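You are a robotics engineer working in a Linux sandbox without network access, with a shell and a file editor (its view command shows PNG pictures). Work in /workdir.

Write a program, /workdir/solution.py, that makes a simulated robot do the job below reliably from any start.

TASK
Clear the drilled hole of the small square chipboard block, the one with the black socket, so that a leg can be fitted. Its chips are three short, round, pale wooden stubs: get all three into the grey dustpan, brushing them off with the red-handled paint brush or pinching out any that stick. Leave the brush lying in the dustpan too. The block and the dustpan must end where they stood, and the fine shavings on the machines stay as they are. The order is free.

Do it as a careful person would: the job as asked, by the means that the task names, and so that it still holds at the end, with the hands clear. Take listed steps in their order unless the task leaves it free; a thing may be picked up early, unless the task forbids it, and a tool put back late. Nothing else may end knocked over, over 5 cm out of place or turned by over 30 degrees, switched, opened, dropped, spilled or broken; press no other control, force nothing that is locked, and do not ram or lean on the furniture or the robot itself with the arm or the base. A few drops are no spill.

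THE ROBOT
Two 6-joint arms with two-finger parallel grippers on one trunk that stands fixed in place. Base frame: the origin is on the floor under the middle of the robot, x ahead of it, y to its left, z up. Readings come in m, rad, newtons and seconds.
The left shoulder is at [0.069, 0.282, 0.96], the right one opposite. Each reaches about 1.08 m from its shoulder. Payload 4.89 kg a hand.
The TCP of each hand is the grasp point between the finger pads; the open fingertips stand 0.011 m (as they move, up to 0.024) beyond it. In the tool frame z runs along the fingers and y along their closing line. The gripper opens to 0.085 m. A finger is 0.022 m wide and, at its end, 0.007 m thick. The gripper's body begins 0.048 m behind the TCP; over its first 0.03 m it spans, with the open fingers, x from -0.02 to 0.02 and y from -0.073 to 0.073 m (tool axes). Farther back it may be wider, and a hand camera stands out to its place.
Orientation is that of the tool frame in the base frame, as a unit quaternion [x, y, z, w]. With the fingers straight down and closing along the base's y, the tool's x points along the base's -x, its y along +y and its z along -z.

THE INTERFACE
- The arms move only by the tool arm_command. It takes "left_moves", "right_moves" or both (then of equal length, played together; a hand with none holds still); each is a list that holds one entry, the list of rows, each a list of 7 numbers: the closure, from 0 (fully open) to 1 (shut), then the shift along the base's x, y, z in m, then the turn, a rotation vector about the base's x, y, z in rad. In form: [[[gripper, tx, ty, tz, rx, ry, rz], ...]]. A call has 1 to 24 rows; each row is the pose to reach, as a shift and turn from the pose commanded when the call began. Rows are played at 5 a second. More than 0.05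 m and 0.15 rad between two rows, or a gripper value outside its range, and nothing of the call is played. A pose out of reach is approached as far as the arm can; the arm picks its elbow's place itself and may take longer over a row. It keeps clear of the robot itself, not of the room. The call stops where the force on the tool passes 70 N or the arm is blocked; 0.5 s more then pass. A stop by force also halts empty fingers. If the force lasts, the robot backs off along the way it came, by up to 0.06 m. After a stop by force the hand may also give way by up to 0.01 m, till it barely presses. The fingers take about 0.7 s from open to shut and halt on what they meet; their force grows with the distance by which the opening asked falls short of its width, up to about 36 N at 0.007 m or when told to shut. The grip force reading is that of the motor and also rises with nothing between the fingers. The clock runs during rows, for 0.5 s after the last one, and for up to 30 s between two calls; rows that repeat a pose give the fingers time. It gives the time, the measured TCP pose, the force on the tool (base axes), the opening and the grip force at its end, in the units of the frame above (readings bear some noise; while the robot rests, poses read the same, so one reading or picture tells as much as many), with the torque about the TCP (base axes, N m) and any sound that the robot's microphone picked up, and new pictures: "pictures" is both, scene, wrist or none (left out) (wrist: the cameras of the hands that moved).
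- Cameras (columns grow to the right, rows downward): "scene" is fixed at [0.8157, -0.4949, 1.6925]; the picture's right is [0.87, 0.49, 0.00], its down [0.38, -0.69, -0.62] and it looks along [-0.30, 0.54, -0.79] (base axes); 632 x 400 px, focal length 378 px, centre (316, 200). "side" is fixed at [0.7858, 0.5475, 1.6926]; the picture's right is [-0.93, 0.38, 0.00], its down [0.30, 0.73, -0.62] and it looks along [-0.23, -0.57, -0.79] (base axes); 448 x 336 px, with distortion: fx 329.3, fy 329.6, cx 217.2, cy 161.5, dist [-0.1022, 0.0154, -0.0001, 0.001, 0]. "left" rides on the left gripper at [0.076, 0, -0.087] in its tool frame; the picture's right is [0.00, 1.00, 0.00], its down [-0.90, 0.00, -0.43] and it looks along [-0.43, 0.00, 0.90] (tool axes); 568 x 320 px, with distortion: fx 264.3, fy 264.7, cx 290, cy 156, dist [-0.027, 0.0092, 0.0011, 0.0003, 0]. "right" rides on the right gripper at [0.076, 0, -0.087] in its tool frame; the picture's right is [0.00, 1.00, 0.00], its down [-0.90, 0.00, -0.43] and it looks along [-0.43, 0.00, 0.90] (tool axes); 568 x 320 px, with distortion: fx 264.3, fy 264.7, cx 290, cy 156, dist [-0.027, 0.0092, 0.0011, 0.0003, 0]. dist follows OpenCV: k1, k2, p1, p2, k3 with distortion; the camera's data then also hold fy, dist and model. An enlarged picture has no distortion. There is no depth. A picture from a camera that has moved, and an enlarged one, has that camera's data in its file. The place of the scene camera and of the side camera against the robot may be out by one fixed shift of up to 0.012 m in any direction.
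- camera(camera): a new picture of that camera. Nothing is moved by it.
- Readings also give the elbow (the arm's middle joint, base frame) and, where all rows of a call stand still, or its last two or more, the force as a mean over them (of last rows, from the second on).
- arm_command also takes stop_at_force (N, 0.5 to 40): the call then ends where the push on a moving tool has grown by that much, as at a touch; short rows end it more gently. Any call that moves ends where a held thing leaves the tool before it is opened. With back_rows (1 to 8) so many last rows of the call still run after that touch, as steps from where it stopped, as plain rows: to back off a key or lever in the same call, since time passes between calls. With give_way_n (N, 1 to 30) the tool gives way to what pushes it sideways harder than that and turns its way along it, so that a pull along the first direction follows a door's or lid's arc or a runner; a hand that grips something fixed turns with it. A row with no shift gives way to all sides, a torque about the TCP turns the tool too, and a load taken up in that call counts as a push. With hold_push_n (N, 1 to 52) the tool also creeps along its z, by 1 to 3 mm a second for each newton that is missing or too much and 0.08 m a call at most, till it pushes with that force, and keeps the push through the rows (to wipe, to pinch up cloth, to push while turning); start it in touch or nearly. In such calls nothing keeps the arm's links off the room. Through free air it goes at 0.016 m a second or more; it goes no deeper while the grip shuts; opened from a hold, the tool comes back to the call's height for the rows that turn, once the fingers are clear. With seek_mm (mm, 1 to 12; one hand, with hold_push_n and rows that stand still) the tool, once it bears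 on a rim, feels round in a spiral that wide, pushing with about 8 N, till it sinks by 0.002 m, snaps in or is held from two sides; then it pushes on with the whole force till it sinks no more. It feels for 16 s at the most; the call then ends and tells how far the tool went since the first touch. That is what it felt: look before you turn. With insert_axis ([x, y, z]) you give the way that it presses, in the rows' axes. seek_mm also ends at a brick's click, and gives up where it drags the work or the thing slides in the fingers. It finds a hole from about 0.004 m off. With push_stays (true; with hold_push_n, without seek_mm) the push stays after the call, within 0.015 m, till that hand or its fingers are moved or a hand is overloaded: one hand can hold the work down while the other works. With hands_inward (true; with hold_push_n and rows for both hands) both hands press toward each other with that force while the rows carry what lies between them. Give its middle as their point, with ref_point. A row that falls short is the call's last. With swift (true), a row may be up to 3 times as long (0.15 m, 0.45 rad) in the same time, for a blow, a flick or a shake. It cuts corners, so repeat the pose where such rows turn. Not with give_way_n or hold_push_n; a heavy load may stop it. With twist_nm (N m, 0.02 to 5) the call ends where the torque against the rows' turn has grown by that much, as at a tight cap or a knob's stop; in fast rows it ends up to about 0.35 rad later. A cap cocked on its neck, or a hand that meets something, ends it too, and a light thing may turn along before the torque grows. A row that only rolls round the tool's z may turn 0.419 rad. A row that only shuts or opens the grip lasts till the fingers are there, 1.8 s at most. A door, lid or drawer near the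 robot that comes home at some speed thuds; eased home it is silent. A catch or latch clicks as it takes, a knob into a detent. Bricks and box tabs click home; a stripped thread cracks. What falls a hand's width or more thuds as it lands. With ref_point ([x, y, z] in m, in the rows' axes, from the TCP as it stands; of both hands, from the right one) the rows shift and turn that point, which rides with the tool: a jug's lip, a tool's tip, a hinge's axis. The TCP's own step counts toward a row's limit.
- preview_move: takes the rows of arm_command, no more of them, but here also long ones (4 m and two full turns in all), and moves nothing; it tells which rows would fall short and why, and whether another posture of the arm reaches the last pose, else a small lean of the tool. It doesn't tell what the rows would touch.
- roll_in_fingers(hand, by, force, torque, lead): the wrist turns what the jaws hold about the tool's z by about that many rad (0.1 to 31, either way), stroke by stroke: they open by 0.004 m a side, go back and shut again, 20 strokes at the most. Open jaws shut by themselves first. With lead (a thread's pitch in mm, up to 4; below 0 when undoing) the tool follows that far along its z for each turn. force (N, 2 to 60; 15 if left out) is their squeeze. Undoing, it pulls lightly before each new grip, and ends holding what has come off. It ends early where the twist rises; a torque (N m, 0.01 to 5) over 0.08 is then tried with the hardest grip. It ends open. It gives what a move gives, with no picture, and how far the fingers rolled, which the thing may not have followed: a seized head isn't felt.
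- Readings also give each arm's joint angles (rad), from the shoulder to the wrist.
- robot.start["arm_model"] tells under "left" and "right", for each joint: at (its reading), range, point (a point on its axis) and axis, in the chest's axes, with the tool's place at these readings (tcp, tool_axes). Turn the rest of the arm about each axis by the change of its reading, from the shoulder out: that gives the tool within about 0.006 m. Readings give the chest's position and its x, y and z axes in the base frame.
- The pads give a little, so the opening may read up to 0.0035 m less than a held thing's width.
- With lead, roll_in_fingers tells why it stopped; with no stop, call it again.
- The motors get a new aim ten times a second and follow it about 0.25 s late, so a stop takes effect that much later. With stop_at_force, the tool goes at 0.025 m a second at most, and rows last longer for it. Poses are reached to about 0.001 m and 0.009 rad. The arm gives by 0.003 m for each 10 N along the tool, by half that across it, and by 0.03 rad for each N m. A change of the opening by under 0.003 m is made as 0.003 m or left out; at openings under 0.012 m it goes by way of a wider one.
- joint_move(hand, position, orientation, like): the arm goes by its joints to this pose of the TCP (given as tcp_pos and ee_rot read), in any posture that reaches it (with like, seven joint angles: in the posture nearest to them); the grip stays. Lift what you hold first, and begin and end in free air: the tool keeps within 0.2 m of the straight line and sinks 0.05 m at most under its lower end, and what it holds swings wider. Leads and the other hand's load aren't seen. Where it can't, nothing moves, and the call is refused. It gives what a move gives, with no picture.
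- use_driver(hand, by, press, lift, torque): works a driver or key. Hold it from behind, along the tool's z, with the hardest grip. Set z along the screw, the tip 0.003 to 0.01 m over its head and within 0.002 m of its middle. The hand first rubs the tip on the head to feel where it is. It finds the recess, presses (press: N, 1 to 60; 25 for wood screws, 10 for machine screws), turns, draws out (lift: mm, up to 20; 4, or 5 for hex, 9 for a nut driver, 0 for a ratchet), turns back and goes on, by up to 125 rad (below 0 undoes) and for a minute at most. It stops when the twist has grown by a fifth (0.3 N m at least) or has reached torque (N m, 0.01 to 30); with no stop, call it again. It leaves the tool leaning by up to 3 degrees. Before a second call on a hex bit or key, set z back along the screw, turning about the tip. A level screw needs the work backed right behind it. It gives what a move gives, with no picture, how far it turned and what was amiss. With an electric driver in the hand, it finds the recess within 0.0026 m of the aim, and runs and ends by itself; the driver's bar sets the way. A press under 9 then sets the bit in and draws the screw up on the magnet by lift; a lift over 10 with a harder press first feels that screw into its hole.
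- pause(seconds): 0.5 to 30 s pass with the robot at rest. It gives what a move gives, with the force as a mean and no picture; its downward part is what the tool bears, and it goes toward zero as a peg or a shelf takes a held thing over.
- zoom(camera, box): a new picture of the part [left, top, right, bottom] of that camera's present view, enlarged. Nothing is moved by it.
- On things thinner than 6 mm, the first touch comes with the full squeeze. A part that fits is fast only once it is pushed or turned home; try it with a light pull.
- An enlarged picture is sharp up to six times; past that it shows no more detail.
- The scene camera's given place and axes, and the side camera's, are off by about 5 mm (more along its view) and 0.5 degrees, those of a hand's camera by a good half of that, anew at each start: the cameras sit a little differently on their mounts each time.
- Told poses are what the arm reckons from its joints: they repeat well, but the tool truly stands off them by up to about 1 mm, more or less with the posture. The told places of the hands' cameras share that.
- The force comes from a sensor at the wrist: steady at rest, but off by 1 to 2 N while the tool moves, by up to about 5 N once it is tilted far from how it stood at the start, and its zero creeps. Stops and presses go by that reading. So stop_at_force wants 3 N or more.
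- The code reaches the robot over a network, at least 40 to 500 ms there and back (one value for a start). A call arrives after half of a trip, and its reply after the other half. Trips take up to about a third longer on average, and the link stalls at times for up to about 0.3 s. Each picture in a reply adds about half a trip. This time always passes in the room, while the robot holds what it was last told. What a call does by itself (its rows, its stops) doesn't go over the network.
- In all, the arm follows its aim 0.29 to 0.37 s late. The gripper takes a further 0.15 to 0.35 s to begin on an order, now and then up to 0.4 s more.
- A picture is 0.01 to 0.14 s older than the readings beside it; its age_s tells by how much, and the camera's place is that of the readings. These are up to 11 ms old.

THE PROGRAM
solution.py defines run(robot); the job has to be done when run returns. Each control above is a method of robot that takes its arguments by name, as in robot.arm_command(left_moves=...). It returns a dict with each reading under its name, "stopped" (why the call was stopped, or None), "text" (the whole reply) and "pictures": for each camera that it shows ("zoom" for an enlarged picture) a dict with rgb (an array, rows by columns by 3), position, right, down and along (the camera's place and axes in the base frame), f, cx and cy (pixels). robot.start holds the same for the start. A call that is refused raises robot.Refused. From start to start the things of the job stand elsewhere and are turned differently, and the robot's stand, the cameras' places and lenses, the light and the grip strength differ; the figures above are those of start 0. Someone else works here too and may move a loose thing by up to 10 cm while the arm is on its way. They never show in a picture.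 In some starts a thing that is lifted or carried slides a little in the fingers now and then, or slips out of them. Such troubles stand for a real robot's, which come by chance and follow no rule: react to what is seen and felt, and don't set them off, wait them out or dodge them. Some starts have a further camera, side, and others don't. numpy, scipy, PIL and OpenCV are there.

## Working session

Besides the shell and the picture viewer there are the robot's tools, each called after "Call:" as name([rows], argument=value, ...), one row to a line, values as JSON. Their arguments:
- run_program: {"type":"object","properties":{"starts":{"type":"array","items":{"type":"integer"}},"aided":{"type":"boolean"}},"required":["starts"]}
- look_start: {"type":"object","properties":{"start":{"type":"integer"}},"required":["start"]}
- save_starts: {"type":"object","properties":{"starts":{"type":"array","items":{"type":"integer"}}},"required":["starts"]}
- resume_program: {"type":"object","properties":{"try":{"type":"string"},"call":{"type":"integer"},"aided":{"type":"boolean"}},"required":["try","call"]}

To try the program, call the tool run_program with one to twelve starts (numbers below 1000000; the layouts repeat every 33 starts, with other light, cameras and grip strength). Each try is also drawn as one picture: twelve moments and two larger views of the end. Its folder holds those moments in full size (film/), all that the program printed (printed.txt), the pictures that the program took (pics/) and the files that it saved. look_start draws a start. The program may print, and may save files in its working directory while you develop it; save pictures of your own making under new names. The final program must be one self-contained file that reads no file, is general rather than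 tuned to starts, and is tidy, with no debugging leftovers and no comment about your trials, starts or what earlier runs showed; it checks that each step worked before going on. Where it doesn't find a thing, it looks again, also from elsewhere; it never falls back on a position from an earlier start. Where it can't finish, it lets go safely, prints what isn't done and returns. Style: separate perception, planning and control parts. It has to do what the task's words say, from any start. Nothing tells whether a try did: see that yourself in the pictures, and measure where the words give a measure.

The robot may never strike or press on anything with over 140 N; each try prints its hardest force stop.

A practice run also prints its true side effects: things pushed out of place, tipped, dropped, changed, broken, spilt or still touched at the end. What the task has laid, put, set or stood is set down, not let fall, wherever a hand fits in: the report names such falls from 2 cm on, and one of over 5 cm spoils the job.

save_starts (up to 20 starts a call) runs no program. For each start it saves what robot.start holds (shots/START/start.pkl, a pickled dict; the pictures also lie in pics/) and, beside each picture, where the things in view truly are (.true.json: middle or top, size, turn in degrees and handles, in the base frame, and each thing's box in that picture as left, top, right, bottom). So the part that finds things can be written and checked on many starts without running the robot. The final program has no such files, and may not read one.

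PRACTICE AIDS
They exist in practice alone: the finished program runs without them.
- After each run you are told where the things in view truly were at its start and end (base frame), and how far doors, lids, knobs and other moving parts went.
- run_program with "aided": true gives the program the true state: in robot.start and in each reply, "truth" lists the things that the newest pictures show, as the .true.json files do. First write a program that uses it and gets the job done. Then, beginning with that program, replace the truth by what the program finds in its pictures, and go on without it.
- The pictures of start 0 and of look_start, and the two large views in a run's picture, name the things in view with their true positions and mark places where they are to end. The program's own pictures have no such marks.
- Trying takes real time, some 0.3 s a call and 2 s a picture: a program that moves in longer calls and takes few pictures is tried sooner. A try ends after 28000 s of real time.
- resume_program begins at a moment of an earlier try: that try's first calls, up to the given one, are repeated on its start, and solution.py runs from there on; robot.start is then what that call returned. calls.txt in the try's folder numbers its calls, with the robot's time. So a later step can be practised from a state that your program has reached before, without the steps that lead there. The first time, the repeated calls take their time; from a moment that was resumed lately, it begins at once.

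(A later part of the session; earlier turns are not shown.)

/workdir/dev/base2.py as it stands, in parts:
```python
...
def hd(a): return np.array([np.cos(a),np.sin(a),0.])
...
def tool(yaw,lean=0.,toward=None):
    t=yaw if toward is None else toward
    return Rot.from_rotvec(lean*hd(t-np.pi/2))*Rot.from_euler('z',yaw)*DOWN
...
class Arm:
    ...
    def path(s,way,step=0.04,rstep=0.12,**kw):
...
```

View /workdir/pics/a.png

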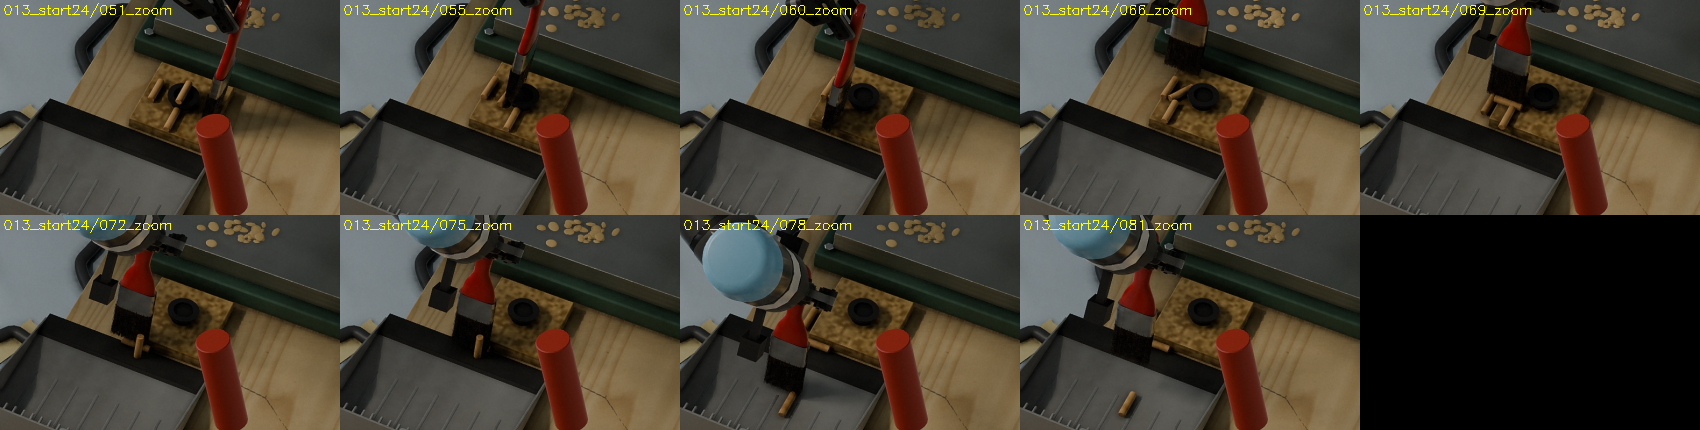

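```bash
cd /workdir; ls; ls dev runs; cat dev/base2.py; cat dev/exp1.py; cat dev/exp2.py
```

```text
dev
pics
runs
shots
solution.py
start0
summ.py
summ2.py
dev:
base.py
base2.py
cam0.py
exp1.py
exp2.py
m1.py
m2.py
m3.py
mont.py

runs:
003_start0
004_start0
005_start0
006_start0
006_start24
007_start24
008_start24
009_start24
010_start24
011_start24
012_start24
013_start24
import numpy as np, pickle, cv2
from scipy.spatial.transform import Rotation as Rot
DOWN = Rot.from_quat([0,1,0,0]); UP=np.array([0,0,1.])
def wrap(a): return (a+np.pi)%(2*np.pi)-np.pi
def hd(a): return np.array([np.cos(a),np.sin(a),0.])
def tip_reach(width):
    lever=lambda w: np.sqrt(0.057**2-(w/2-0.0065)**2)
    return 0.011+lever(width)-lever(0.085)
def tool(yaw,lean=0.,toward=None):
    t=yaw if toward is None else toward
    return Rot.from_rotvec(lean*hd(t-np.pi/2))*Rot.from_euler('z',yaw)*DOWN
def split(r):
    z=r.apply(UP); ax=np.cross(-UP,z); n=np.linalg.norm(ax); sw=ax/max(n,1e-9)*np.arctan2(n,-z[2])
    x=(Rot.from_rotvec(-sw)*r).apply([-1,0,0]); return np.r_[sw[:2],np.arctan2(x[1],x[0])]
def join(a): return Rot.from_rotvec([a[0],a[1],0])*Rot.from_euler('z',a[2])*DOWN
class Arm:
    def __init__(s,c,side):
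        s.c=c; s.side=side; s.grip=0. if s.width>0.08 else 1.; s.base=np.array([0.06,0.42 if side=='left' else -0.42])
    pos=property(lambda s:np.array(s.c.last[s.side+'_tcp_pos'])); rot=property(lambda s:Rot.from_quat(s.c.last[s.side+'_ee_rot']))
    width=property(lambda s:s.c.last[s.side+'_width']); force=property(lambda s:np.array(s.c.last[s.side+'_ft_force']))
    def ang(s,p,r):
        a=split(r); d=p[:2]-s.base; az=np.arctan2(d[1],d[0])+(0.17 if s.side=='left' else -0.17); a[2]=az+wrap(a[2]-az); return a
    def path(s,way,step=0.04,rstep=0.12,**kw):
        P=[]; p0,a0=s.pos,s.ang(s.pos,s.rot)
        for p,r in way:
            p=np.array(p,float); a=s.ang(p,r); n=int(max(1,np.ceil(np.linalg.norm(p-p0)/step),np.ceil(np.linalg.norm(a-a0)/rstep)))
            P+=[(p0+(p-p0)*k/n,join(a0+(a-a0)*k/n)) for k in range(1,n+1)]; p0,a0=p,a
        while P:
            ch,P=P[:24],P[24:]; p0,r0=s.pos,s.rot
            rows=[[float(x) for x in(s.grip,*(p-p0),*(r*r0.inv()).as_rotvec())] for p,r in ch]
            rep=s.c.last=s.c.robot.arm_command(**{s.side+'_moves':[rows]},**kw)
            if rep['stopped']: print('STOP',s.side,rep['stopped'][:90],s.pos,s.force); return False
            e=np.linalg.norm(s.pos-ch[-1][0]); er=(s.rot*ch[-1][1].inv()).magnitude()
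            if e>0.004 or er>0.03: print('short',s.side,np.round(ch[-1][0],4),s.pos,round(er,3),s.force,rep[s.side+'_joint angles']); return False
        return True
    def go(s,p=None,r=None,**kw): return s.path([(s.pos if p is None else p,s.rot if r is None else r)],**kw)
    def jaws(s,w):
        s.grip=float(np.clip(1-w/0.085,0,1)); s.c.last=s.c.robot.arm_command(**{s.side+'_moves':[[[s.grip,0,0,0,0,0,0]]]})
class Ctx:
    def __init__(s,robot):
        s.robot=robot; s.last=robot.start; s.L=Arm(s,'left'); s.R=Arm(s,'right'); s.T={}; s.note(robot.start.get('truth'))
    def note(s,tr):
        new={}
        for t in tr or []:
            if 'centre' in t: new.setdefault(t['name'].split()[-1],[]).append(t)
        s.T.update(new)
    def pic(s,cam):
        r=s.robot.camera(camera=cam); s.note(r.get('truth')); return r['pictures'][cam]
    def get(s,n): t=s.T[n][0]; return np.array(t['centre']),np.radians(t['yaw'])
    def show(s,tag,names=('dowel','block','dustpan','brush')):
        print(tag,'|'.join(f"{n[:3]} {t['centre']} {t.get('yaw'):.0f}/{t.get('tilt')}" for n in names for t in s.T.get(n,[])))
def brush_grasp(c,b,floor,s,lean,flip):
    r=tool(b+(np.pi if flip else 0),lean,b); z=r.apply(UP)
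    tip=c+s*hd(b); tip[2]=floor+0.002+0.011*np.sin(abs(lean)); tip+=hd(b)*0.005*np.sin(lean)
    return tip-z*tip_reach(0.03),r
def pan_grip(P,phi):
    return P+0.072*hd(phi)+[0,0,0.945-P[2]],tool(phi+np.pi)
def pan_path(P0,phi0,P1,phi1,C):
    way=[]
    for t in np.linspace(0,np.pi,27):
        a=phi0+(phi1-phi0)*t/np.pi; way.append(pan_grip(C+0.062*hd(a),a))
    return way+[pan_grip(P1,phi1)]
def stage(c):
    L,R=c.L,c.R
    c.pic('scene'); B,_=c.get('block'); P,phi=c.get('dustpan'); phi+=np.pi
    for k in range(2):
        bc,b=c.get('brush'); p,r=brush_grasp(bc,b,0.9,-0.03,0,False); R.go(p+[0,0,0.06],r); c.pic('right')
    R.jaws(0.05); R.go(p,r); R.jaws(0); R.go(p+[0,0,0.08])
    tc=P-0.07*hd(phi)-0.005*hd(phi+np.pi/2); p,r=brush_grasp(tc,phi+np.pi/4,0.905,-0.03,0,False)
    R.go(p+[0,0,0.075],r); R.go(p,r,stop_at_force=4); R.jaws(0.05); R.go(p+[0,0,0.1]); R.go([0.5,-0.2,1.15],tool(0)); c.pic('scene'); c.show('staged')
    p,r=pan_grip(P,phi); L.go(p+[0,0,0.1],r); L.jaws(0.055); L.go(p); L.jaws(0)
    P1=np.array([P[0]-0.003,B[1]-0.06-0.1715-0.002,P[2]]); C=np.array([B[0]-0.1,B[1]-0.25,P[2]])
    L.path(pan_path(P,phi,P1,1.5*np.pi,C),step=0.015,rstep=0.125); print(L.force); L.jaws(0.055); L.go(L.pos+[0,0,0.1]); c.pic('scene'); c.show('turned')
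def run(robot):
    c=Ctx(robot); L,R=c.L,c.R
    stage(c)
    bc,b=c.get('brush'); p,r=brush_grasp(bc,b,0.905,-0.075,np.radians(45),True)
    L.go(p+[0,0,0.1],r); c.pic('left'); L.jaws(0.05); L.go(p+[0,0,0.02]); L.go(p,stop_at_force=4); L.jaws(0); print(L.width); c.pic('left'); c.show('gripped')
    Rb=Rot.from_euler('z',b); tipT=L.rot.inv().apply(bc+0.11*hd(b)-L.pos); RT=L.rot.inv()*Rb; print(tipT,RT.as_quat())
    L.go(p+[0,0,0.08]); 
    def blade(tip,face,pitch=np.radians(85)):
        r=Rot.from_euler('z',face)*Rot.from_euler('y',pitch)*RT.inv(); return np.array(tip)-r.apply(tipT),r
    B,_=c.get('block')
    L.go(*blade(B+[-0.08,-0.14,0.08],-np.pi/2,0.9)); L.go(*blade(B+[0.02,0,0.08],np.pi)); c.pic('left'); c.pic('scene'); c.show('up')
    print(c.last['left_joint angles'])
def run(robot):
    class W: pass
    w=W(); w.start=robot.pause(seconds=0.5); w.arm_command=robot.arm_command; w.camera=robot.camera
    c=Ctx(w); L,R=c.L,c.R
    tipT=np.array([0.12695015,0.000409,0.15364154]); RT=Rot.from_quat([-9.23422133e-01,-2.62334856e-04,-3.83785738e-01,-4.94772691e-05])
    B=np.array([0.72,0.316,0])
    def blade(tip,face,pitch=np.radians(85)):
        r=Rot.from_euler('z',np.radians(face))*Rot.from_euler('y',pitch)*RT.inv(); return B+np.array(tip)-r.apply(tipT),r
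    def Z(tag):
        p=c.pic('scene'); d=B+[-0.02,-0.03,0.93]-p['position']; z=d@p['along']; u=p['cx']+p['f']*(d@p['right'])/z; v=p['cy']+p['f']*(d@p['down'])/z
        robot.zoom(camera='scene',box=[int(u-55),int(v-45),int(u+55),int(v+45)]); c.show(tag,('dowel','block','dustpan')); print('   tip',np.round(L.pos+L.rot.apply(tipT)-B,4),c.T['brush'][0]['tilt'])
    L.go(*blade([0.038,0,0.93],180)); L.go(*blade([0.038,0,0.91],180),stop_at_force=3); Z('touch')
    L.go(*blade([0.038,0,0.938],180)); L.go(*blade([-0.018,0,0.938],180),step=0.005); Z('T')
    L.go(*blade([0.02,-0.052,0.945],180)); L.go(*blade([0.02,-0.052,0.921],180)); L.go(*blade([-0.028,-0.052,0.921],180),step=0.005); Z('S')
    L.go(*blade([-0.02,-0.052,0.96],180)); L.go(*blade([-0.049,0.04,0.96],270)); L.go(*blade([-0.049,0.04,0.921],270)); Z('lane0')
    L.go(*blade([-0.049,-0.02,0.921],270),step=0.005); Z('lane1')
    L.go(*blade([-0.049,-0.075,0.921],270),step=0.005); Z('lane2')
    L.go(*blade([-0.049,-0.075,0.908],270),stop_at_force=3); Z('down')
    L.go(*blade([-0.049,-0.16,0.908],270),step=0.005); Z('in')
    L.go(*blade([-0.049,-0.15,0.96],270)); Z('end')
```

```bash
cd /workdir; cat dev/cam0.py; cat dev/mont.py; cat summ.py; cat summ2.py; nproc; free -g
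```

```text
import numpy as np, cv2, pickle, itertools
from scipy.spatial.transform import Rotation as Rot
from scipy.optimize import least_squares
def tip_reach(width):
    lever=lambda w: np.sqrt(0.057**2-(w/2-0.0065)**2)
    return 0.011+lever(width)-lever(0.085)
class View:
    def __init__(s,p,mount=None):
        s.rgb=p['rgb']; s.p0=np.array(p['position']); s.A0=Rot.from_matrix(np.array([p['right'],p['down'],p['along']])).as_matrix()
        s.K=np.array([[p['f'],0,p['cx']],[0,p.get('fy',p['f']),p['cy']],[0,0,1]]); s.dist=np.array(p.get('dist',np.zeros(5)),float)
        s.set(np.zeros(6) if mount is None else mount)
        s.free=np.ones(s.rgb.shape[:2],np.uint8)
        if 'tcp' in p:
            R=Rot.from_quat(p['q']); w=p['width']/2; t=tip_reach(p['width'])
            for sg in(-1,1):
                for xs,ys,zs in (((-.014,.014),(w-.003,w+.017),(t+.003,t-.04)),((-.022,.022),(w-.012,w+.036),(t-.031,t-.06))):
                    c=np.array(list(itertools.product(xs,sg*np.array(ys),zs)))
                    cv2.fillConvexPoly(s.free,cv2.convexHull(s.project(R.apply(c)+p['tcp']).astype(np.int32)),0)
    def set(s,m):
        s.pos=s.p0+m[:3]@s.A0; s.A=Rot.from_rotvec(m[3:]).as_matrix().T@s.A0
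    def project(s,X):
        d=(np.asarray(X)-s.pos)@s.A.T; z=np.maximum(d[...,2],1e-3); x=d[...,0]/z; y=d[...,1]/z
        r2=np.minimum(x*x+y*y,3); k1,k2,p1,p2,k3=s.dist; g=1+r2*(k1+r2*(k2+r2*k3))
        return np.stack([s.K[0,0]*(x*g+2*p1*x*y+p2*(r2+2*x*x))+s.K[0,2]+OFF,s.K[1,1]*(y*g+p1*(r2+2*y*y)+2*p2*x*y)+s.K[1,2]+OFF],-1)
    def rays(s,px):
        n=cv2.undistortPoints(np.asarray(px,float).reshape(-1,1,2)-OFF,s.K,s.dist)[:,0]
        return np.c_[n,np.ones(len(n))]@s.A
    def onplane(s,px,z):
        r=s.rays(px); return s.pos+r*((z-s.pos[2])/r[:,2])[:,None]
    def grid(s,c,half,res,z):
        xs=np.arange(-half[0],half[0]+1e-9,res)+c[0]; ys=np.arange(-half[1],half[1]+1e-9,res)+c[1]
        G=np.stack([*np.meshgrid(xs,ys,indexing='ij'),np.full((len(xs),len(ys)),z)],-1); return G
    def ortho(s,c,half,res,z):
        G=s.grid(c,half,res,z); m=s.project(G).astype(np.float32)
        return cv2.remap(s.rgb,m,None,cv2.INTER_CUBIC),cv2.remap(s.free,m,None,cv2.INTER_NEAREST),m
OFF=-0.5
def calibrate(views,c,zb,verbose=True):
    res=0.0008; P=14; S=14; M=[]
    for lift,half in ((0.018,(0.05,0.055)),(0,(0.14,0.14))):
        O=[]
        for v in views:
            im,ok,m=v.ortho(c,np.add(half,S*res),res,zb+lift); g=np.log(im.mean(2).astype(np.float32)+5)
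            O.append((cv2.GaussianBlur(g,(0,0),1)-cv2.GaussianBlur(g,(0,0),5),ok,m))
        H,W=O[0][0].shape
        for a,b in itertools.combinations(range(len(views)),2):
            for i in range(P+S,H-P-S,P):
                for j in range(P+S,W-P-S,P):
                    if not(O[a][1][i-P:i+P+1,j-P:j+P+1].all() and O[b][1][i-P-S:i+P+S+1,j-P-S:j+P+S+1].all()): continue
                    if lift==0 and abs(i-H/2)*res<0.075 and abs(j-W/2)*res<0.08: continue
                    r=cv2.matchTemplate(O[b][0][i-P-S:i+P+S+1,j-P-S:j+P+S+1],O[a][0][i-P:i+P+1,j-P:j+P+1],cv2.TM_CCOEFF_NORMED)
                    u,w=np.unravel_index(r.argmax(),r.shape)
                    if r[u,w]<0.7 or min(u,w)==0 or max(u,w)==2*S: continue
                    cu=2*r[u,w]-r[u-1,w]-r[u+1,w]; cw=2*r[u,w]-r[u,w-1]-r[u,w+1]
                    if min(cu,cw)<0.03: continue
                    du=(r[u+1,w]-r[u-1,w])/(2*cu); dw=(r[u,w+1]-r[u,w-1])/(2*cw)
                    pb=[cv2.getRectSubPix(np.ascontiguousarray(O[b][2][...,k]),(1,1),(float(j+w-S+dw),float(i+u-S+du)))[0,0] for k in(0,1)]
                    M.append((a,b,lift,*O[a][2][i,j],*pb))
    M=np.array(M)
    def f(x):
        out=np.zeros((len(M),2))
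        for k,v in enumerate(views):
            v.set(x[:6])
            for col,sl,sg in((0,slice(3,5),1),(1,slice(5,7),-1)):
                q=M[:,col]==k
                if q.any(): out[q]+=sg*v.onplane(M[q][:,sl],x[6]+M[q,2])[:,:2]
        return np.r_[out.ravel()/0.0007,x[:3]/0.003,x[3:6]/0.006]
    r=least_squares(f,np.r_[np.zeros(6),zb],loss='soft_l1',x_scale=1e-3); r=least_squares(f,r.x,loss='cauchy',x_scale=1e-3); e=f(r.x)[:-6]*0.7
    if verbose: print('n',len(M),(M[:,2]>0).sum(),'mount',np.round(r.x[:6]*1e3,1),'z',round(r.x[6],4),'med',np.median(abs(e)).round(2))
    return r.x
def tri(views,pxs):
    A=np.zeros((3,3)); b=np.zeros(3)
    for v,p in zip(views,pxs):
        r=v.rays([p])[0]; r/=np.linalg.norm(r); Q=np.eye(3)-np.outer(r,r); A+=Q; b+=Q@v.pos
    return np.linalg.solve(A,b)
def ruled(v,c,half,res,z,step=0.02):
    im=v.ortho(c,half,res,z)[0][:,:,::-1].copy(); im=np.clip(im*1.3,0,255).astype(np.uint8)
    for k in np.arange(-20,21)*step:
        i=int(round((k+half[0])/res)); j=int(round((k+half[1])/res))
        cv2.putText(im,'%d'%round(k*1000),(2,i+4),0,0.35,(0,255,255),1); cv2.putText(im,'%d'%round(k*1000),(j-8,10),0,0.35,(0,255,255),1)
        for k2 in np.arange(-20,21)*step: cv2.circle(im,(int(round((k2+half[1])/res)),i),1,(0,255,0),-1)
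    return im
import sys,cv2,numpy as np
out=sys.argv[1]; cols=int(sys.argv[2]); W=int(sys.argv[3]); fs=sys.argv[4:]
ims=[]
for f in fs:
    im=cv2.imread(f); h=int(round(im.shape[0]*W/im.shape[1])); im=cv2.resize(im,(W,h),interpolation=cv2.INTER_AREA if W<im.shape[1] else cv2.INTER_CUBIC)
    cv2.putText(im,'/'.join(x for x in f.split('/')[1:] if x not in('pics','film'))[:-4],(3,14),0,0.45,(0,255,255),1); ims.append(im)
rows=[]
for i in range(0,len(ims),cols):
    r=ims[i:i+cols]; H=max(x.shape[0] for x in r)
    r=[np.pad(x,((0,H-x.shape[0]),(0,0),(0,0))) for x in r]
    r+= [np.zeros((H,W,3),np.uint8)]*(cols-len(r))
    rows.append(np.hstack(r))
cv2.imwrite(out,np.vstack(rows))
import json,pickle,glob,sys,numpy as np
for s in range(int(sys.argv[1]),int(sys.argv[2])):
    d=pickle.load(open(f'shots/{s}/start.pkl','rb'))
    th={}
    for f in glob.glob(f'shots/{s}/pics/*.true.json'):
        for t in json.load(open(f))['things']:
            th[(t['name'],str(t.get('centre',t.get('top'))))]=t
    print('==',s,list(d['pictures']), 'L',d['left_tcp_pos'],'R',d['right_tcp_pos'],'chest',d['chest position'])
    for k in sorted(th):
        t=th[k]
        if 'top' in t: continue
        print('   ',t['name'],t.get('centre',t.get('top')),t.get('size'),t.get('yaw'),t.get('tilt'),t.get('handles',''))
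import json,pickle,glob,sys,numpy as np
for s in range(int(sys.argv[1]),int(sys.argv[2])):
    d=pickle.load(open(f'shots/{s}/start.pkl','rb'))
    th={}
    for f in glob.glob(f'shots/{s}/pics/*.true.json'):
        for t in json.load(open(f))['things']:
            if 'top' in t: continue
            th.setdefault(t['name'],{})[str(t['centre'])]=t
    def g(n):
        return [(t['centre'][:2],t.get('yaw')) for t in th.get(n,{}).values()]
    b=g('leg block'); p=g('dustpan'); br=g('oil brush'); 
    dw=[(np.round(np.array(a)-b[0][0],3).tolist(),y) for a,y in g('wooden dowel')] if b else None
    print(s,len(d['pictures']),'blk',b,'pan',p,'br',br,'strip',[a for a,_ in g('pine filler strip')],'ram',[a for a,_ in g('arbor press ram')], 'ok' if dw and sorted(dw)==sorted([([-0.04,0],-90),([0,-0.04],-90),([0,0],-90)]) else dw, set(th)-{'leg block','dustpan','oil brush','wooden dowel','leg socket','pine filler strip','arbor press ram','arbor press lever'})
2
               total        used        free      shared  buff/cache   available
Mem:               3           0           3           0           0           3
Swap:              0           0           0
```

View /workdir/start0/pics/000_scene.png

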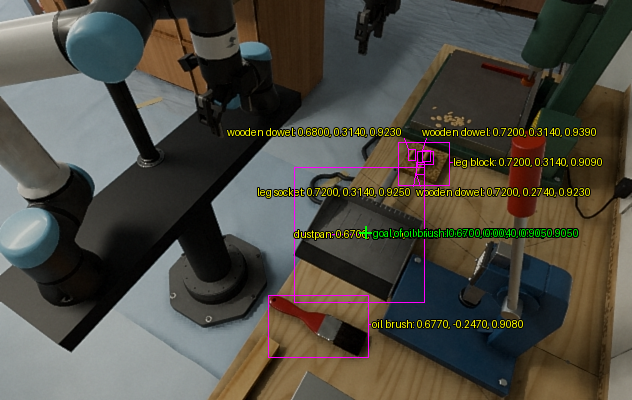

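View /workdir/start0/pics/000_left.png

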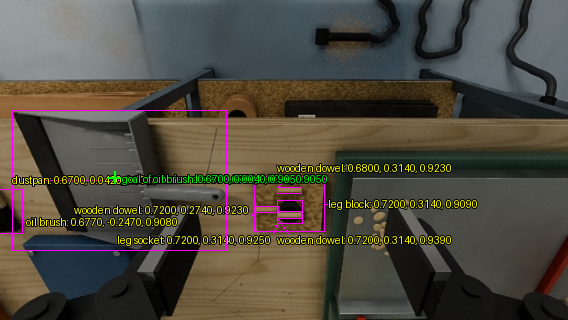

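```bash
cd /workdir; python3 - <<'E'
import pickle,json,numpy as np
d=pickle.load(open('shots/0/start.pkl','rb'))
print(d.keys())
print(json.dumps(d['arm_model'],default=lambda o:o.tolist())[:3500])
for s in range(0,40,3):
    d=pickle.load(open(f'shots/{s}/start.pkl','rb'))
    print(s,d['chest position'],d['chest axes'][0],d['left_tcp_pos'],d['right_tcp_pos'],d['left_joint angles'])
E
python3 summ2.py 0 33 | cut -c1-230; cat runs/013_start24/calls.txt | tail -5; ls runs/013_start24
```

```text
dict_keys(['stopped', 'text', 'time', 'left_tcp_pos', 'left_ee_rot', 'left_ft_force', 'left_moment', 'left_width', 'left_gripper_force', 'left_joint angles', 'left_elbow', 'right_tcp_pos', 'right_ee_rot', 'right_ft_force', 'right_moment', 'right_width', 'right_gripper_force', 'right_joint angles', 'right_elbow', 'chest position', 'chest axes', 'pictures', 'arm_model'])
{"left": {"at": [-0.0672, -0.09669, 0.0, 1.46311, 1.36834, 1.57115, -0.06562], "range": [[-2.96706, 2.96706], [-1.65806, 1.95477], [0.0, 0.0], [0.03491, 2.86234], [-1.15192, 4.76475], [-2.96706, 2.96706], [-3.05433, 3.05433]], "point": [[0.06, 0.42, 0.0], [0.0693, 0.2823, 0.0], [0.0693, 0.2823, 0.0], [0.0195, 0.4103, 0.423], [0.4025, 0.436, 0.5026], [0.411, 0.3093, 0.5026], [0.511, 0.3161, 0.4027]], "axis": [[0.0, 0.0, -1.0], [-0.0671, 0.9977, 0.0], [0.0, 0.0, 0.0], [-0.0671, 0.9977, 0.0], [0.0671, -0.9977, 0.0], [0.9977, 0.0671, 0.0018], [-0.0018, -0.0005, 1.0]], "slides": [false, false, false, false, false, false, false], "tcp": [0.5112, 0.3161, 0.2607], "tool_axes": [[-1.0, -0.0015, -0.0018], [-0.0015, 1.0, 0.0005], [0.0018, 0.0005, -1.0]]}, "right": {"at": [0.54926, -0.06283, 0.0, 1.47498, 1.41232, 1.5708, 0.54995], "range": [[-2.96706, 2.96706], [-1.65806, 1.95477], [0.0, 0.0], [0.03491, 2.86234], [-1.15192,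 4.76475], [-2.96706, 2.96706], [-3.05433, 3.05433]], "point": [[0.06, -0.42, 0.0], [-0.012, -0.3023, 0.0], [-0.012, -0.3023, 0.0], [0.0336, -0.4279, 0.4242], [0.3637, -0.2259, 0.4861], [0.2974, -0.1175, 0.4861], [0.3827, -0.0653, 0.3861]], "axis": [[0.0, 0.0, 1.0], [-0.5221, 0.8529, 0.0], [0.0, 0.0, 0.0], [-0.5221, 0.8529, 0.0], [0.5221, -0.8529, 0.0], [-0.8529, -0.5221, -0.0001], [0.0001, 0.0, -1.0]], "slides": [false, false, false, false, false, false, false], "tcp": [0.3828, -0.0653, 0.244], "tool_axes": [[-1.0, 0.0007, -0.0001], [0.0007, 1.0, 0.0], [0.0001, 0.0, -1.0]]}}
0 [0.0001, 0.0, 0.9599] [1.0, -0.0002, 0.0] [0.5113, 0.3161, 1.2206] [0.3828, -0.0653, 1.2043] [-0.066, -0.096, 0.0, 1.463, 1.368, 1.571, -0.066]
3 [0.0001, -0.0, 0.96] [1.0, -0.0002, 0.0] [0.5091, 0.388, 1.2482] [0.4687, -0.0661, 1.1731] [-0.232, -0.112, 0.0, 1.403, 1.292, 1.571, -0.232]
6 [0.0001, -0.0, 0.9601] [1.0, -0.0002, 0.0] [0.5605, 0.4429, 1.2117] [0.3868, -0.0333, 1.1952] [-0.316, -0.007, 0.0, 1.401, 1.395, 1.571, -0.318]
9 [0.0002, 0.0, 0.96] [1.0, -0.0002, 0.0] [0.5445, 0.3834, 1.1915] [0.3859, -0.0358, 1.1984] [-0.204, -0.052, 0.0, 1.496, 1.445, 1.571, -0.204]
12 [0.0001, -0.0, 0.96] [1.0, 0.0, 0.0] [0.4944, 0.2651, 1.2473] [0.5409, -0.1466, 1.1588] [0.047, -0.086, 0.0, 1.382, 1.295, 1.569, 0.049]
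15 [0.0001, -0.0001, 0.96] [1.0, 0.0, 0.0] [0.5454, 0.444, 1.1997] [0.377, -0.0926, 1.2442] [-0.328, -0.049, 0.0, 1.473, 1.424, 1.571, -0.33]
18 [-0.0, -0.0, 0.96] [1.0, 0.0, 0.0] [0.4929, 0.2677, 1.2136] [0.4516, -0.1454, 1.2099] [0.042, -0.108, 0.0, 1.492, 1.382, 1.571, 0.042]
21 [0.0001, 0.0, 0.96] [1.0, 0.0, 0.0] [0.4749, 0.2977, 1.2199] [0.545, -0.1309, 1.1399] [-0.028, -0.168, 0.0, 1.525, 1.354, 1.573, -0.026]
24 [-0.0, 0.0, 0.9598] [1.0, 0.0, 0.0] [0.4766, 0.295, 1.2] [0.5368, -0.1614, 1.1541] [-0.021, -0.171, 0.0, 1.58, 1.407, 1.571, -0.017]
27 [-0.0002, 0.0001, 0.96] [1.0, 0.0, 0.0] [0.5109, 0.2305, 1.1775] [0.436, -0.1873, 1.2437] [0.12, -0.047, 0.0, 1.527, 1.48, 1.571, 0.119]
30 [0.0002, -0.0, 0.9601] [1.0, -0.0002, 0.0] [0.4966, 0.3394, 1.2206] [0.5422, -0.1424, 1.1668] [-0.124, -0.143, 0.0, 1.503, 1.361, 1.571, -0.126]
33 [-0.0, 0.0001, 0.96] [1.0, -0.0002, 0.0] [0.4474, 0.3374, 1.1948] [0.4681, -0.0755, 1.1742] [-0.136, -0.271, 0.0, 1.67, 1.4, 1.571, -0.136]
36 [0.0001, -0.0001, 0.9599] [1.0, 0.0, 0.0] [0.5066, 0.3701, 1.1665] [0.465, -0.0936, 1.1734] [-0.192, -0.147, 0.0, 1.646, 1.499, 1.571, -0.192]
39 [-0.0002, 0.0001, 0.9602] [1.0, -0.0002, 0.0] [0.5588, 0.4291, 1.2019] [0.4733, -0.0242, 1.1443] [-0.29, -0.017, 0.0, 1.436, 1.421, 1.571, -0.291]
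0 4 blk [([0.72, 0.314], -90.0)] pan [([0.67, 0.042], -90.0)] br [([0.677, -0.247], 3.0)] strip [] ram [] ok set()
1 4 blk [([0.77, 0.335], -90.0)] pan [([0.72, 0.063], -90.0)] br [([0.731, -0.198], 175.0)] strip [[0.665, -0.385]] ram [[0.98, 0.0]] ok set()
2 4 blk [([0.82, 0.247], -90.0)] pan [([0.77, -0.025], -90.0)] br [([1.006, -0.272], 165.0)] strip [[0.715, -0.473]] ram [] ok set()
3 4 blk [([0.72, 0.394], -90.0)] pan [([0.67, 0.122], -90.0)] br [([0.766, -0.207], -16.0)] strip [[0.615, -0.326]] ram [] ok set()
4 4 blk [([0.77, 0.226], -90.0)] pan [([0.72, -0.046], -90.0)] br [([0.869, -0.316], 176.0)] strip [] ram [] ok set()
5 4 blk [([0.82, 0.32], -90.0)] pan [([0.77, 0.048], -90.0)] br [([0.865, -0.269], -164.0)] strip [] ram [] ok set()
6 4 blk [([0.72, 0.389], -90.0)] pan [([0.67, 0.117], -90.0)] br [([0.838, -0.126], -179.0)] strip [] ram [] ok {'hinge borer lever', 'hinge borer switch'}
7 4 blk [([0.77, 0.304], -90.0)] pan [([0.72, 0.032], -90.0)] br [([0.829, -0.226], 22.0)] strip [] ram [] ok set()
8 4 blk [([0.77, 0.288], -90.0)] pan [([0.72, 0.016], -90.0)] br [([0.708, -0.259], 156.0)] strip [[0.665, -0.432]] ram [] ok set()
9 4 blk [([0.82, 0.366], -90.0)] pan [] br [([0.82, -0.208], 111.0)] strip [] ram [] ok set()
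10 4 blk [([0.82, 0.3], -90.0)] pan [([0.77, 0.028], -90.0)] br [([0.804, -0.266], 2.0)] strip [] ram [] ok set()
11 4 blk [([0.77, 0.357], -90.0)] pan [([0.72, 0.085], -90.0)] br [([0.712, -0.182], -146.0)] strip [[0.665, -0.363]] ram [] ok set()
12 4 blk [([0.77, 0.267], -90.0)] pan [([0.72, -0.005], -90.0)] br [([0.813, -0.315], -155.0)] strip [[0.665, -0.453]] ram [[0.98, -0.1]] ok set()
13 4 blk [([0.82, 0.316], -90.0)] pan [] br [([0.963, -0.261], 172.0)] strip [] ram [] ok set()
14 4 blk [] pan [([0.77, 0.027], -90.0)] br [([0.898, -0.252], 33.0)] strip [[0.715, -0.421]] ram [] None set()
15 4 blk [([0.82, 0.381], -90.0)] pan [] br [([0.84, -0.17], 24.0)] strip [] ram [] ok set()
16 4 blk [([0.82, 0.28], -90.0)] pan [] br [([0.804, -0.233], -3.0)] strip [] ram [] ok set()
17 4 blk [([0.77, 0.35], -90.0)] pan [([0.72, 0.078], -90.0)] br [([0.885, -0.263], 2.0)] strip [[0.665, -0.37]] ram [[0.98, -0.05]] ok set()
18 4 blk [([0.72, 0.234], -90.0)] pan [([0.67, -0.038], -90.0)] br [([0.809, -0.299], 18.0)] strip [] ram [] ok set()
19 4 blk [([0.77, 0.382], -90.0)] pan [] br [([0.842, -0.175], 157.0)] strip [] ram [] ok set()
20 4 blk [([0.72, 0.308], -90.0)] pan [([0.67, 0.036], -90.0)] br [([0.857, -0.201], 2.0)] strip [] ram [] ok set()
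21 4 blk [] pan [([0.77, 0.065], -90.0)] br [([0.902, -0.2], -17.0)] strip [[0.715, -0.383]] ram [] None set()
22 4 blk [([0.77, 0.354], -90.0)] pan [([0.72, 0.082], -90.0)] br [([0.849, -0.21], -19.0)] strip [[0.665, -0.366]] ram [] ok set()
23 4 blk [([0.72, 0.331], -90.0)] pan [([0.67, 0.059], -90.0)] br [([0.792, -0.22], -165.0)] strip [[0.615, -0.389]] ram [] ok set()
24 4 blk [([0.72, 0.316], -90.0)] pan [([0.67, 0.044], -90.0)] br [([0.68, -0.219], -17.0)] strip [[0.615, -0.404]] ram [[0.93, -0.1]] ok set()
25 4 blk [] pan [([0.725, 0.1], -95.0)] br [([0.871, -0.176], -4.0)] strip [[0.665, -0.328]] ram [] None set()
26 4 blk [([0.82, 0.327], -90.0)] pan [] br [([0.783, -0.203], 159.0)] strip [] ram [] ok set()
27 4 blk [([0.72, 0.238], -90.0)] pan [([0.67, -0.034], -90.0)] br [([0.748, -0.329], -175.0)] strip [] ram [] ok set()
28 4 blk [([0.72, 0.347], -90.0)] pan [([0.67, 0.075], -90.0)] br [([0.654, -0.17], -4.0)] strip [] ram [] ok set()
29 4 blk [([0.82, 0.322], -90.0)] pan [([0.77, 0.05], -90.0)] br [([0.913, -0.207], 175.0)] strip [] ram [] ok set()
30 4 blk [([0.82, 0.313], -90.0)] pan [([0.77, 0.041], -90.0)] br [([0.851, -0.221], 11.0)] strip [[0.715, -0.407]] ram [] ok set()
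31 4 blk [([0.77, 0.396], -90.0)] pan [] br [([0.935, -0.21], -171.0)] strip [] ram [] ok set()
32 4 blk [([0.77, 0.36], -90.0)] pan [([0.72, 0.088], -90.0)] br [([0.712, -0.133], -5.0)] strip [] ram [] ok {'hinge borer switch'}
65 100.3 s camera
66 100.4 s zoom
67 101.6 s arm_command
68 101.6 s camera
69 101.8 s zoom
calls.txt
film
film.png
pics
printed.txt
solution.py
```

```bash
cd /workdir; cat > dev/kin.py <<'E'
import numpy as np
from scipy.spatial.transform import Rotation as Rot
def rodr(a,t):
    K=np.array([[0,-a[2],a[1]],[a[2],0,-a[0]],[-a[1],a[0],0]]); return np.eye(3)+np.sin(t)*K+(1-np.cos(t))*K@K
class Chain:
    def __init__(s,start,side):
        m=start['arm_model'][side]; o=np.array(start['chest position']); A=np.array(start['chest axes'])
        s.keep=[i for i,a in enumerate(m['axis']) if np.any(a)]
        s.at=np.array(m['at'])[s.keep]; s.range=np.array(m['range'])[s.keep]
        s.points=o+np.array(m['point'])[s.keep]@A; ax=np.array(m['axis'])[s.keep]@A; s.axes=ax/np.linalg.norm(ax,axis=1)[:,None]
        s.tcp=o+np.array(m['tcp'])@A; s.rot=Rot.from_matrix((np.array(m['tool_axes'])@A).T).as_matrix()
    def fk(s,q):
        R=np.eye(3); t=np.zeros(3); P=[];X=[]
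        for p,a,d in zip(s.points,s.axes,q-s.at):
            P.append(R@p+t); X.append(R@a); r=rodr(a,d); t=t+R@(p-r@p); R=R@r
        return np.array(P),np.array(X),R@s.tcp+t,R@s.rot
    def ik(s,pos,rot,q=None):
        q=np.array(s.at if q is None else q,float); M=rot.as_matrix()
        for _ in range(60):
            P,X,p,R=s.fk(q); e=np.r_[pos-p,0.3*Rot.from_matrix(M@R.T).as_rotvec()]
            if np.linalg.norm(e)<2e-4: return q
            J=np.c_[np.cross(X,p-P),0.3*X].T; d=J.T@np.linalg.solve(J@J.T+1e-4*np.eye(6),e)
            q=q+d*min(1,0.35/abs(d).max()); q[5]=(q[5]+np.pi)%(2*np.pi)-np.pi; q[2]=max(q[2],0.05)
        return None
E
cat > dev/reach.py <<'E'
import sys; sys.path.insert(0,'dev')
from kin import *; from base2 import *
d=pickle.load(open('shots/0/start.pkl','rb')); L=Chain(d,'left')
for lean,s in ((45,-0.075),(45,-0.03),(55,-0.03),(60,-0.03)):
    p,r=(lambda c,b,floor,s,lean:(c+s*hd(b)+[0,0,-0.0]-tool(b+np.pi,lean,b).apply(UP)*0.017,tool(b+np.pi,lean,b)))(np.zeros(3),0,0,s,np.radians(lean))
    tipT=r.inv().apply(np.array([0.11,0,0])-p); RT=r.inv()
    print('lean',lean,s,np.round(tipT,3))
    for B in ([0.82,0.247],[0.82,0.381],[0.77,0.226],[0.72,0.234]):
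        out=[]
        for face,tip in ((180,[0.04,0,0.94]),(210,[0.04,0,0.96]),(225,[0.04,0,0.96]),(270,[0.0,0.05,0.96]),(270,[0.0,-0.1,0.96]),(270,[0,-0.19,0.94]),(240,[0,-0.19,0.94]),(90,[0,-0.19,0.94])):
            rr=Rot.from_euler('z',np.radians(face))*Rot.from_euler('y',np.radians(88))*RT.inv(); pos=np.r_[B,0]+tip-rr.apply(tipT)
            q=L.ik(pos,rr); out.append('%d:%s'%(face,'--' if q is None else '%.2f/%.2f/%.2f'%(q[2],q[4],q[5])))
        print('  ',B,*out)
E
python3 dev/reach.py
```

```text
lean 45 -0.075 [ 0.131 -0.     0.148]
   [0.82, 0.247] 180:1.37/1.61/0.04 210:1.16/2.03/0.56 225:0.99/2.19/0.86 270:0.32/2.30/1.85 270:-- 270:-- 240:0.15/2.32/1.52 90:0.77/0.82/-1.47
   [0.82, 0.381] 180:1.44/1.47/-0.11 210:1.29/1.91/0.39 225:1.17/2.09/0.67 270:0.72/2.32/1.62 270:0.19/2.30/1.87 270:-- 240:0.86/2.30/1.31 90:0.84/0.82/-1.71
   [0.77, 0.226] 180:1.51/1.64/0.07 210:1.30/2.06/0.60 225:1.15/2.21/0.91 270:0.64/2.29/1.90 270:-- 270:-- 240:0.48/2.32/1.59 90:1.00/0.83/-1.42
   [0.72, 0.234] 180:1.66/1.64/0.07 210:1.47/2.06/0.61 225:1.33/2.21/0.92 270:0.91/2.29/1.91 270:0.27/2.24/2.14 270:-- 240:0.78/2.32/1.63 90:1.21/0.83/-1.42
lean 45 -0.03 [ 0.099 -0.     0.116]
   [0.82, 0.247] 180:1.44/1.61/0.05 210:1.24/2.03/0.56 225:1.09/2.19/0.86 270:0.55/2.30/1.85 270:-- 270:-- 240:0.45/2.32/1.53 90:0.89/0.82/-1.47
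   [0.82, 0.381] 180:1.52/1.47/-0.11 210:1.38/1.91/0.39 225:1.26/2.10/0.67 270:0.86/2.32/1.62 270:0.49/2.30/1.87 270:-- 240:0.97/2.31/1.32 90:0.96/0.83/-1.71
   [0.77, 0.226] 180:1.58/1.64/0.07 210:1.39/2.06/0.60 225:1.24/2.21/0.92 270:0.79/2.29/1.90 270:-- 270:-- 240:0.65/2.32/1.60 90:1.10/0.83/-1.42
   [0.72, 0.234] 180:1.74/1.64/0.07 210:1.55/2.06/0.61 225:1.42/2.21/0.93 270:1.03/2.29/1.91 270:0.53/2.24/2.14 270:-- 240:0.90/2.32/1.63 90:1.30/0.83/-1.43
lean 55 -0.03 [ 0.08  -0.     0.132]
   [0.82, 0.247] 180:1.29/1.60/0.05 210:1.11/1.92/0.59 225:0.97/2.04/0.89 270:0.58/2.14/1.76 270:-- 270:-- 240:0.36/2.14/1.48 90:0.77/1.00/-1.43
   [0.82, 0.381] 180:1.37/1.49/-0.12 210:1.24/1.83/0.42 225:1.13/1.97/0.70 270:0.83/2.15/1.56 270:0.53/2.14/1.79 270:0.13/2.12/1.91 240:0.89/2.13/1.30 90:0.89/1.00/-1.64
   [0.77, 0.226] 180:1.44/1.62/0.08 210:1.26/1.94/0.63 225:1.14/2.05/0.93 270:0.82/2.13/1.81 270:0.10/2.10/2.02 270:-- 240:0.61/2.15/1.54 90:0.99/1.00/-1.38
   [0.72, 0.234] 180:1.60/1.62/0.08 210:1.43/1.94/0.64 225:1.32/2.05/0.94 270:1.05/2.13/1.81 270:0.64/2.10/2.03 270:0.10/2.07/2.15 240:0.88/2.15/1.57 90:1.20/1.00/-1.38
lean 60 -0.03 [ 0.07  -0.     0.138]
   [0.82, 0.247] 180:1.20/1.60/0.05 210:1.02/1.86/0.60 225:0.90/1.96/0.89 270:0.59/2.05/1.73 270:-- 270:-- 240:0.31/2.06/1.46 90:0.70/1.09/-1.41
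   [0.82, 0.381] 180:1.28/1.51/-0.12 210:1.16/1.79/0.42 225:1.06/1.90/0.71 270:0.81/2.06/1.53 270:0.55/2.05/1.75 270:0.26/2.04/1.87 240:0.85/2.04/1.28 90:0.85/1.08/-1.60
   [0.77, 0.226] 180:1.36/1.61/0.08 210:1.19/1.88/0.64 225:1.08/1.97/0.93 270:0.83/2.05/1.77 270:0.28/2.03/1.97 270:-- 240:0.59/2.06/1.51 90:0.93/1.09/-1.36
   [0.72, 0.234] 180:1.52/1.61/0.08 210:1.37/1.88/0.64 225:1.27/1.98/0.94 270:1.06/2.05/1.77 270:0.70/2.02/1.99 270:0.32/2.00/2.10 240:0.86/2.06/1.54 90:1.15/1.09/-1.36
```

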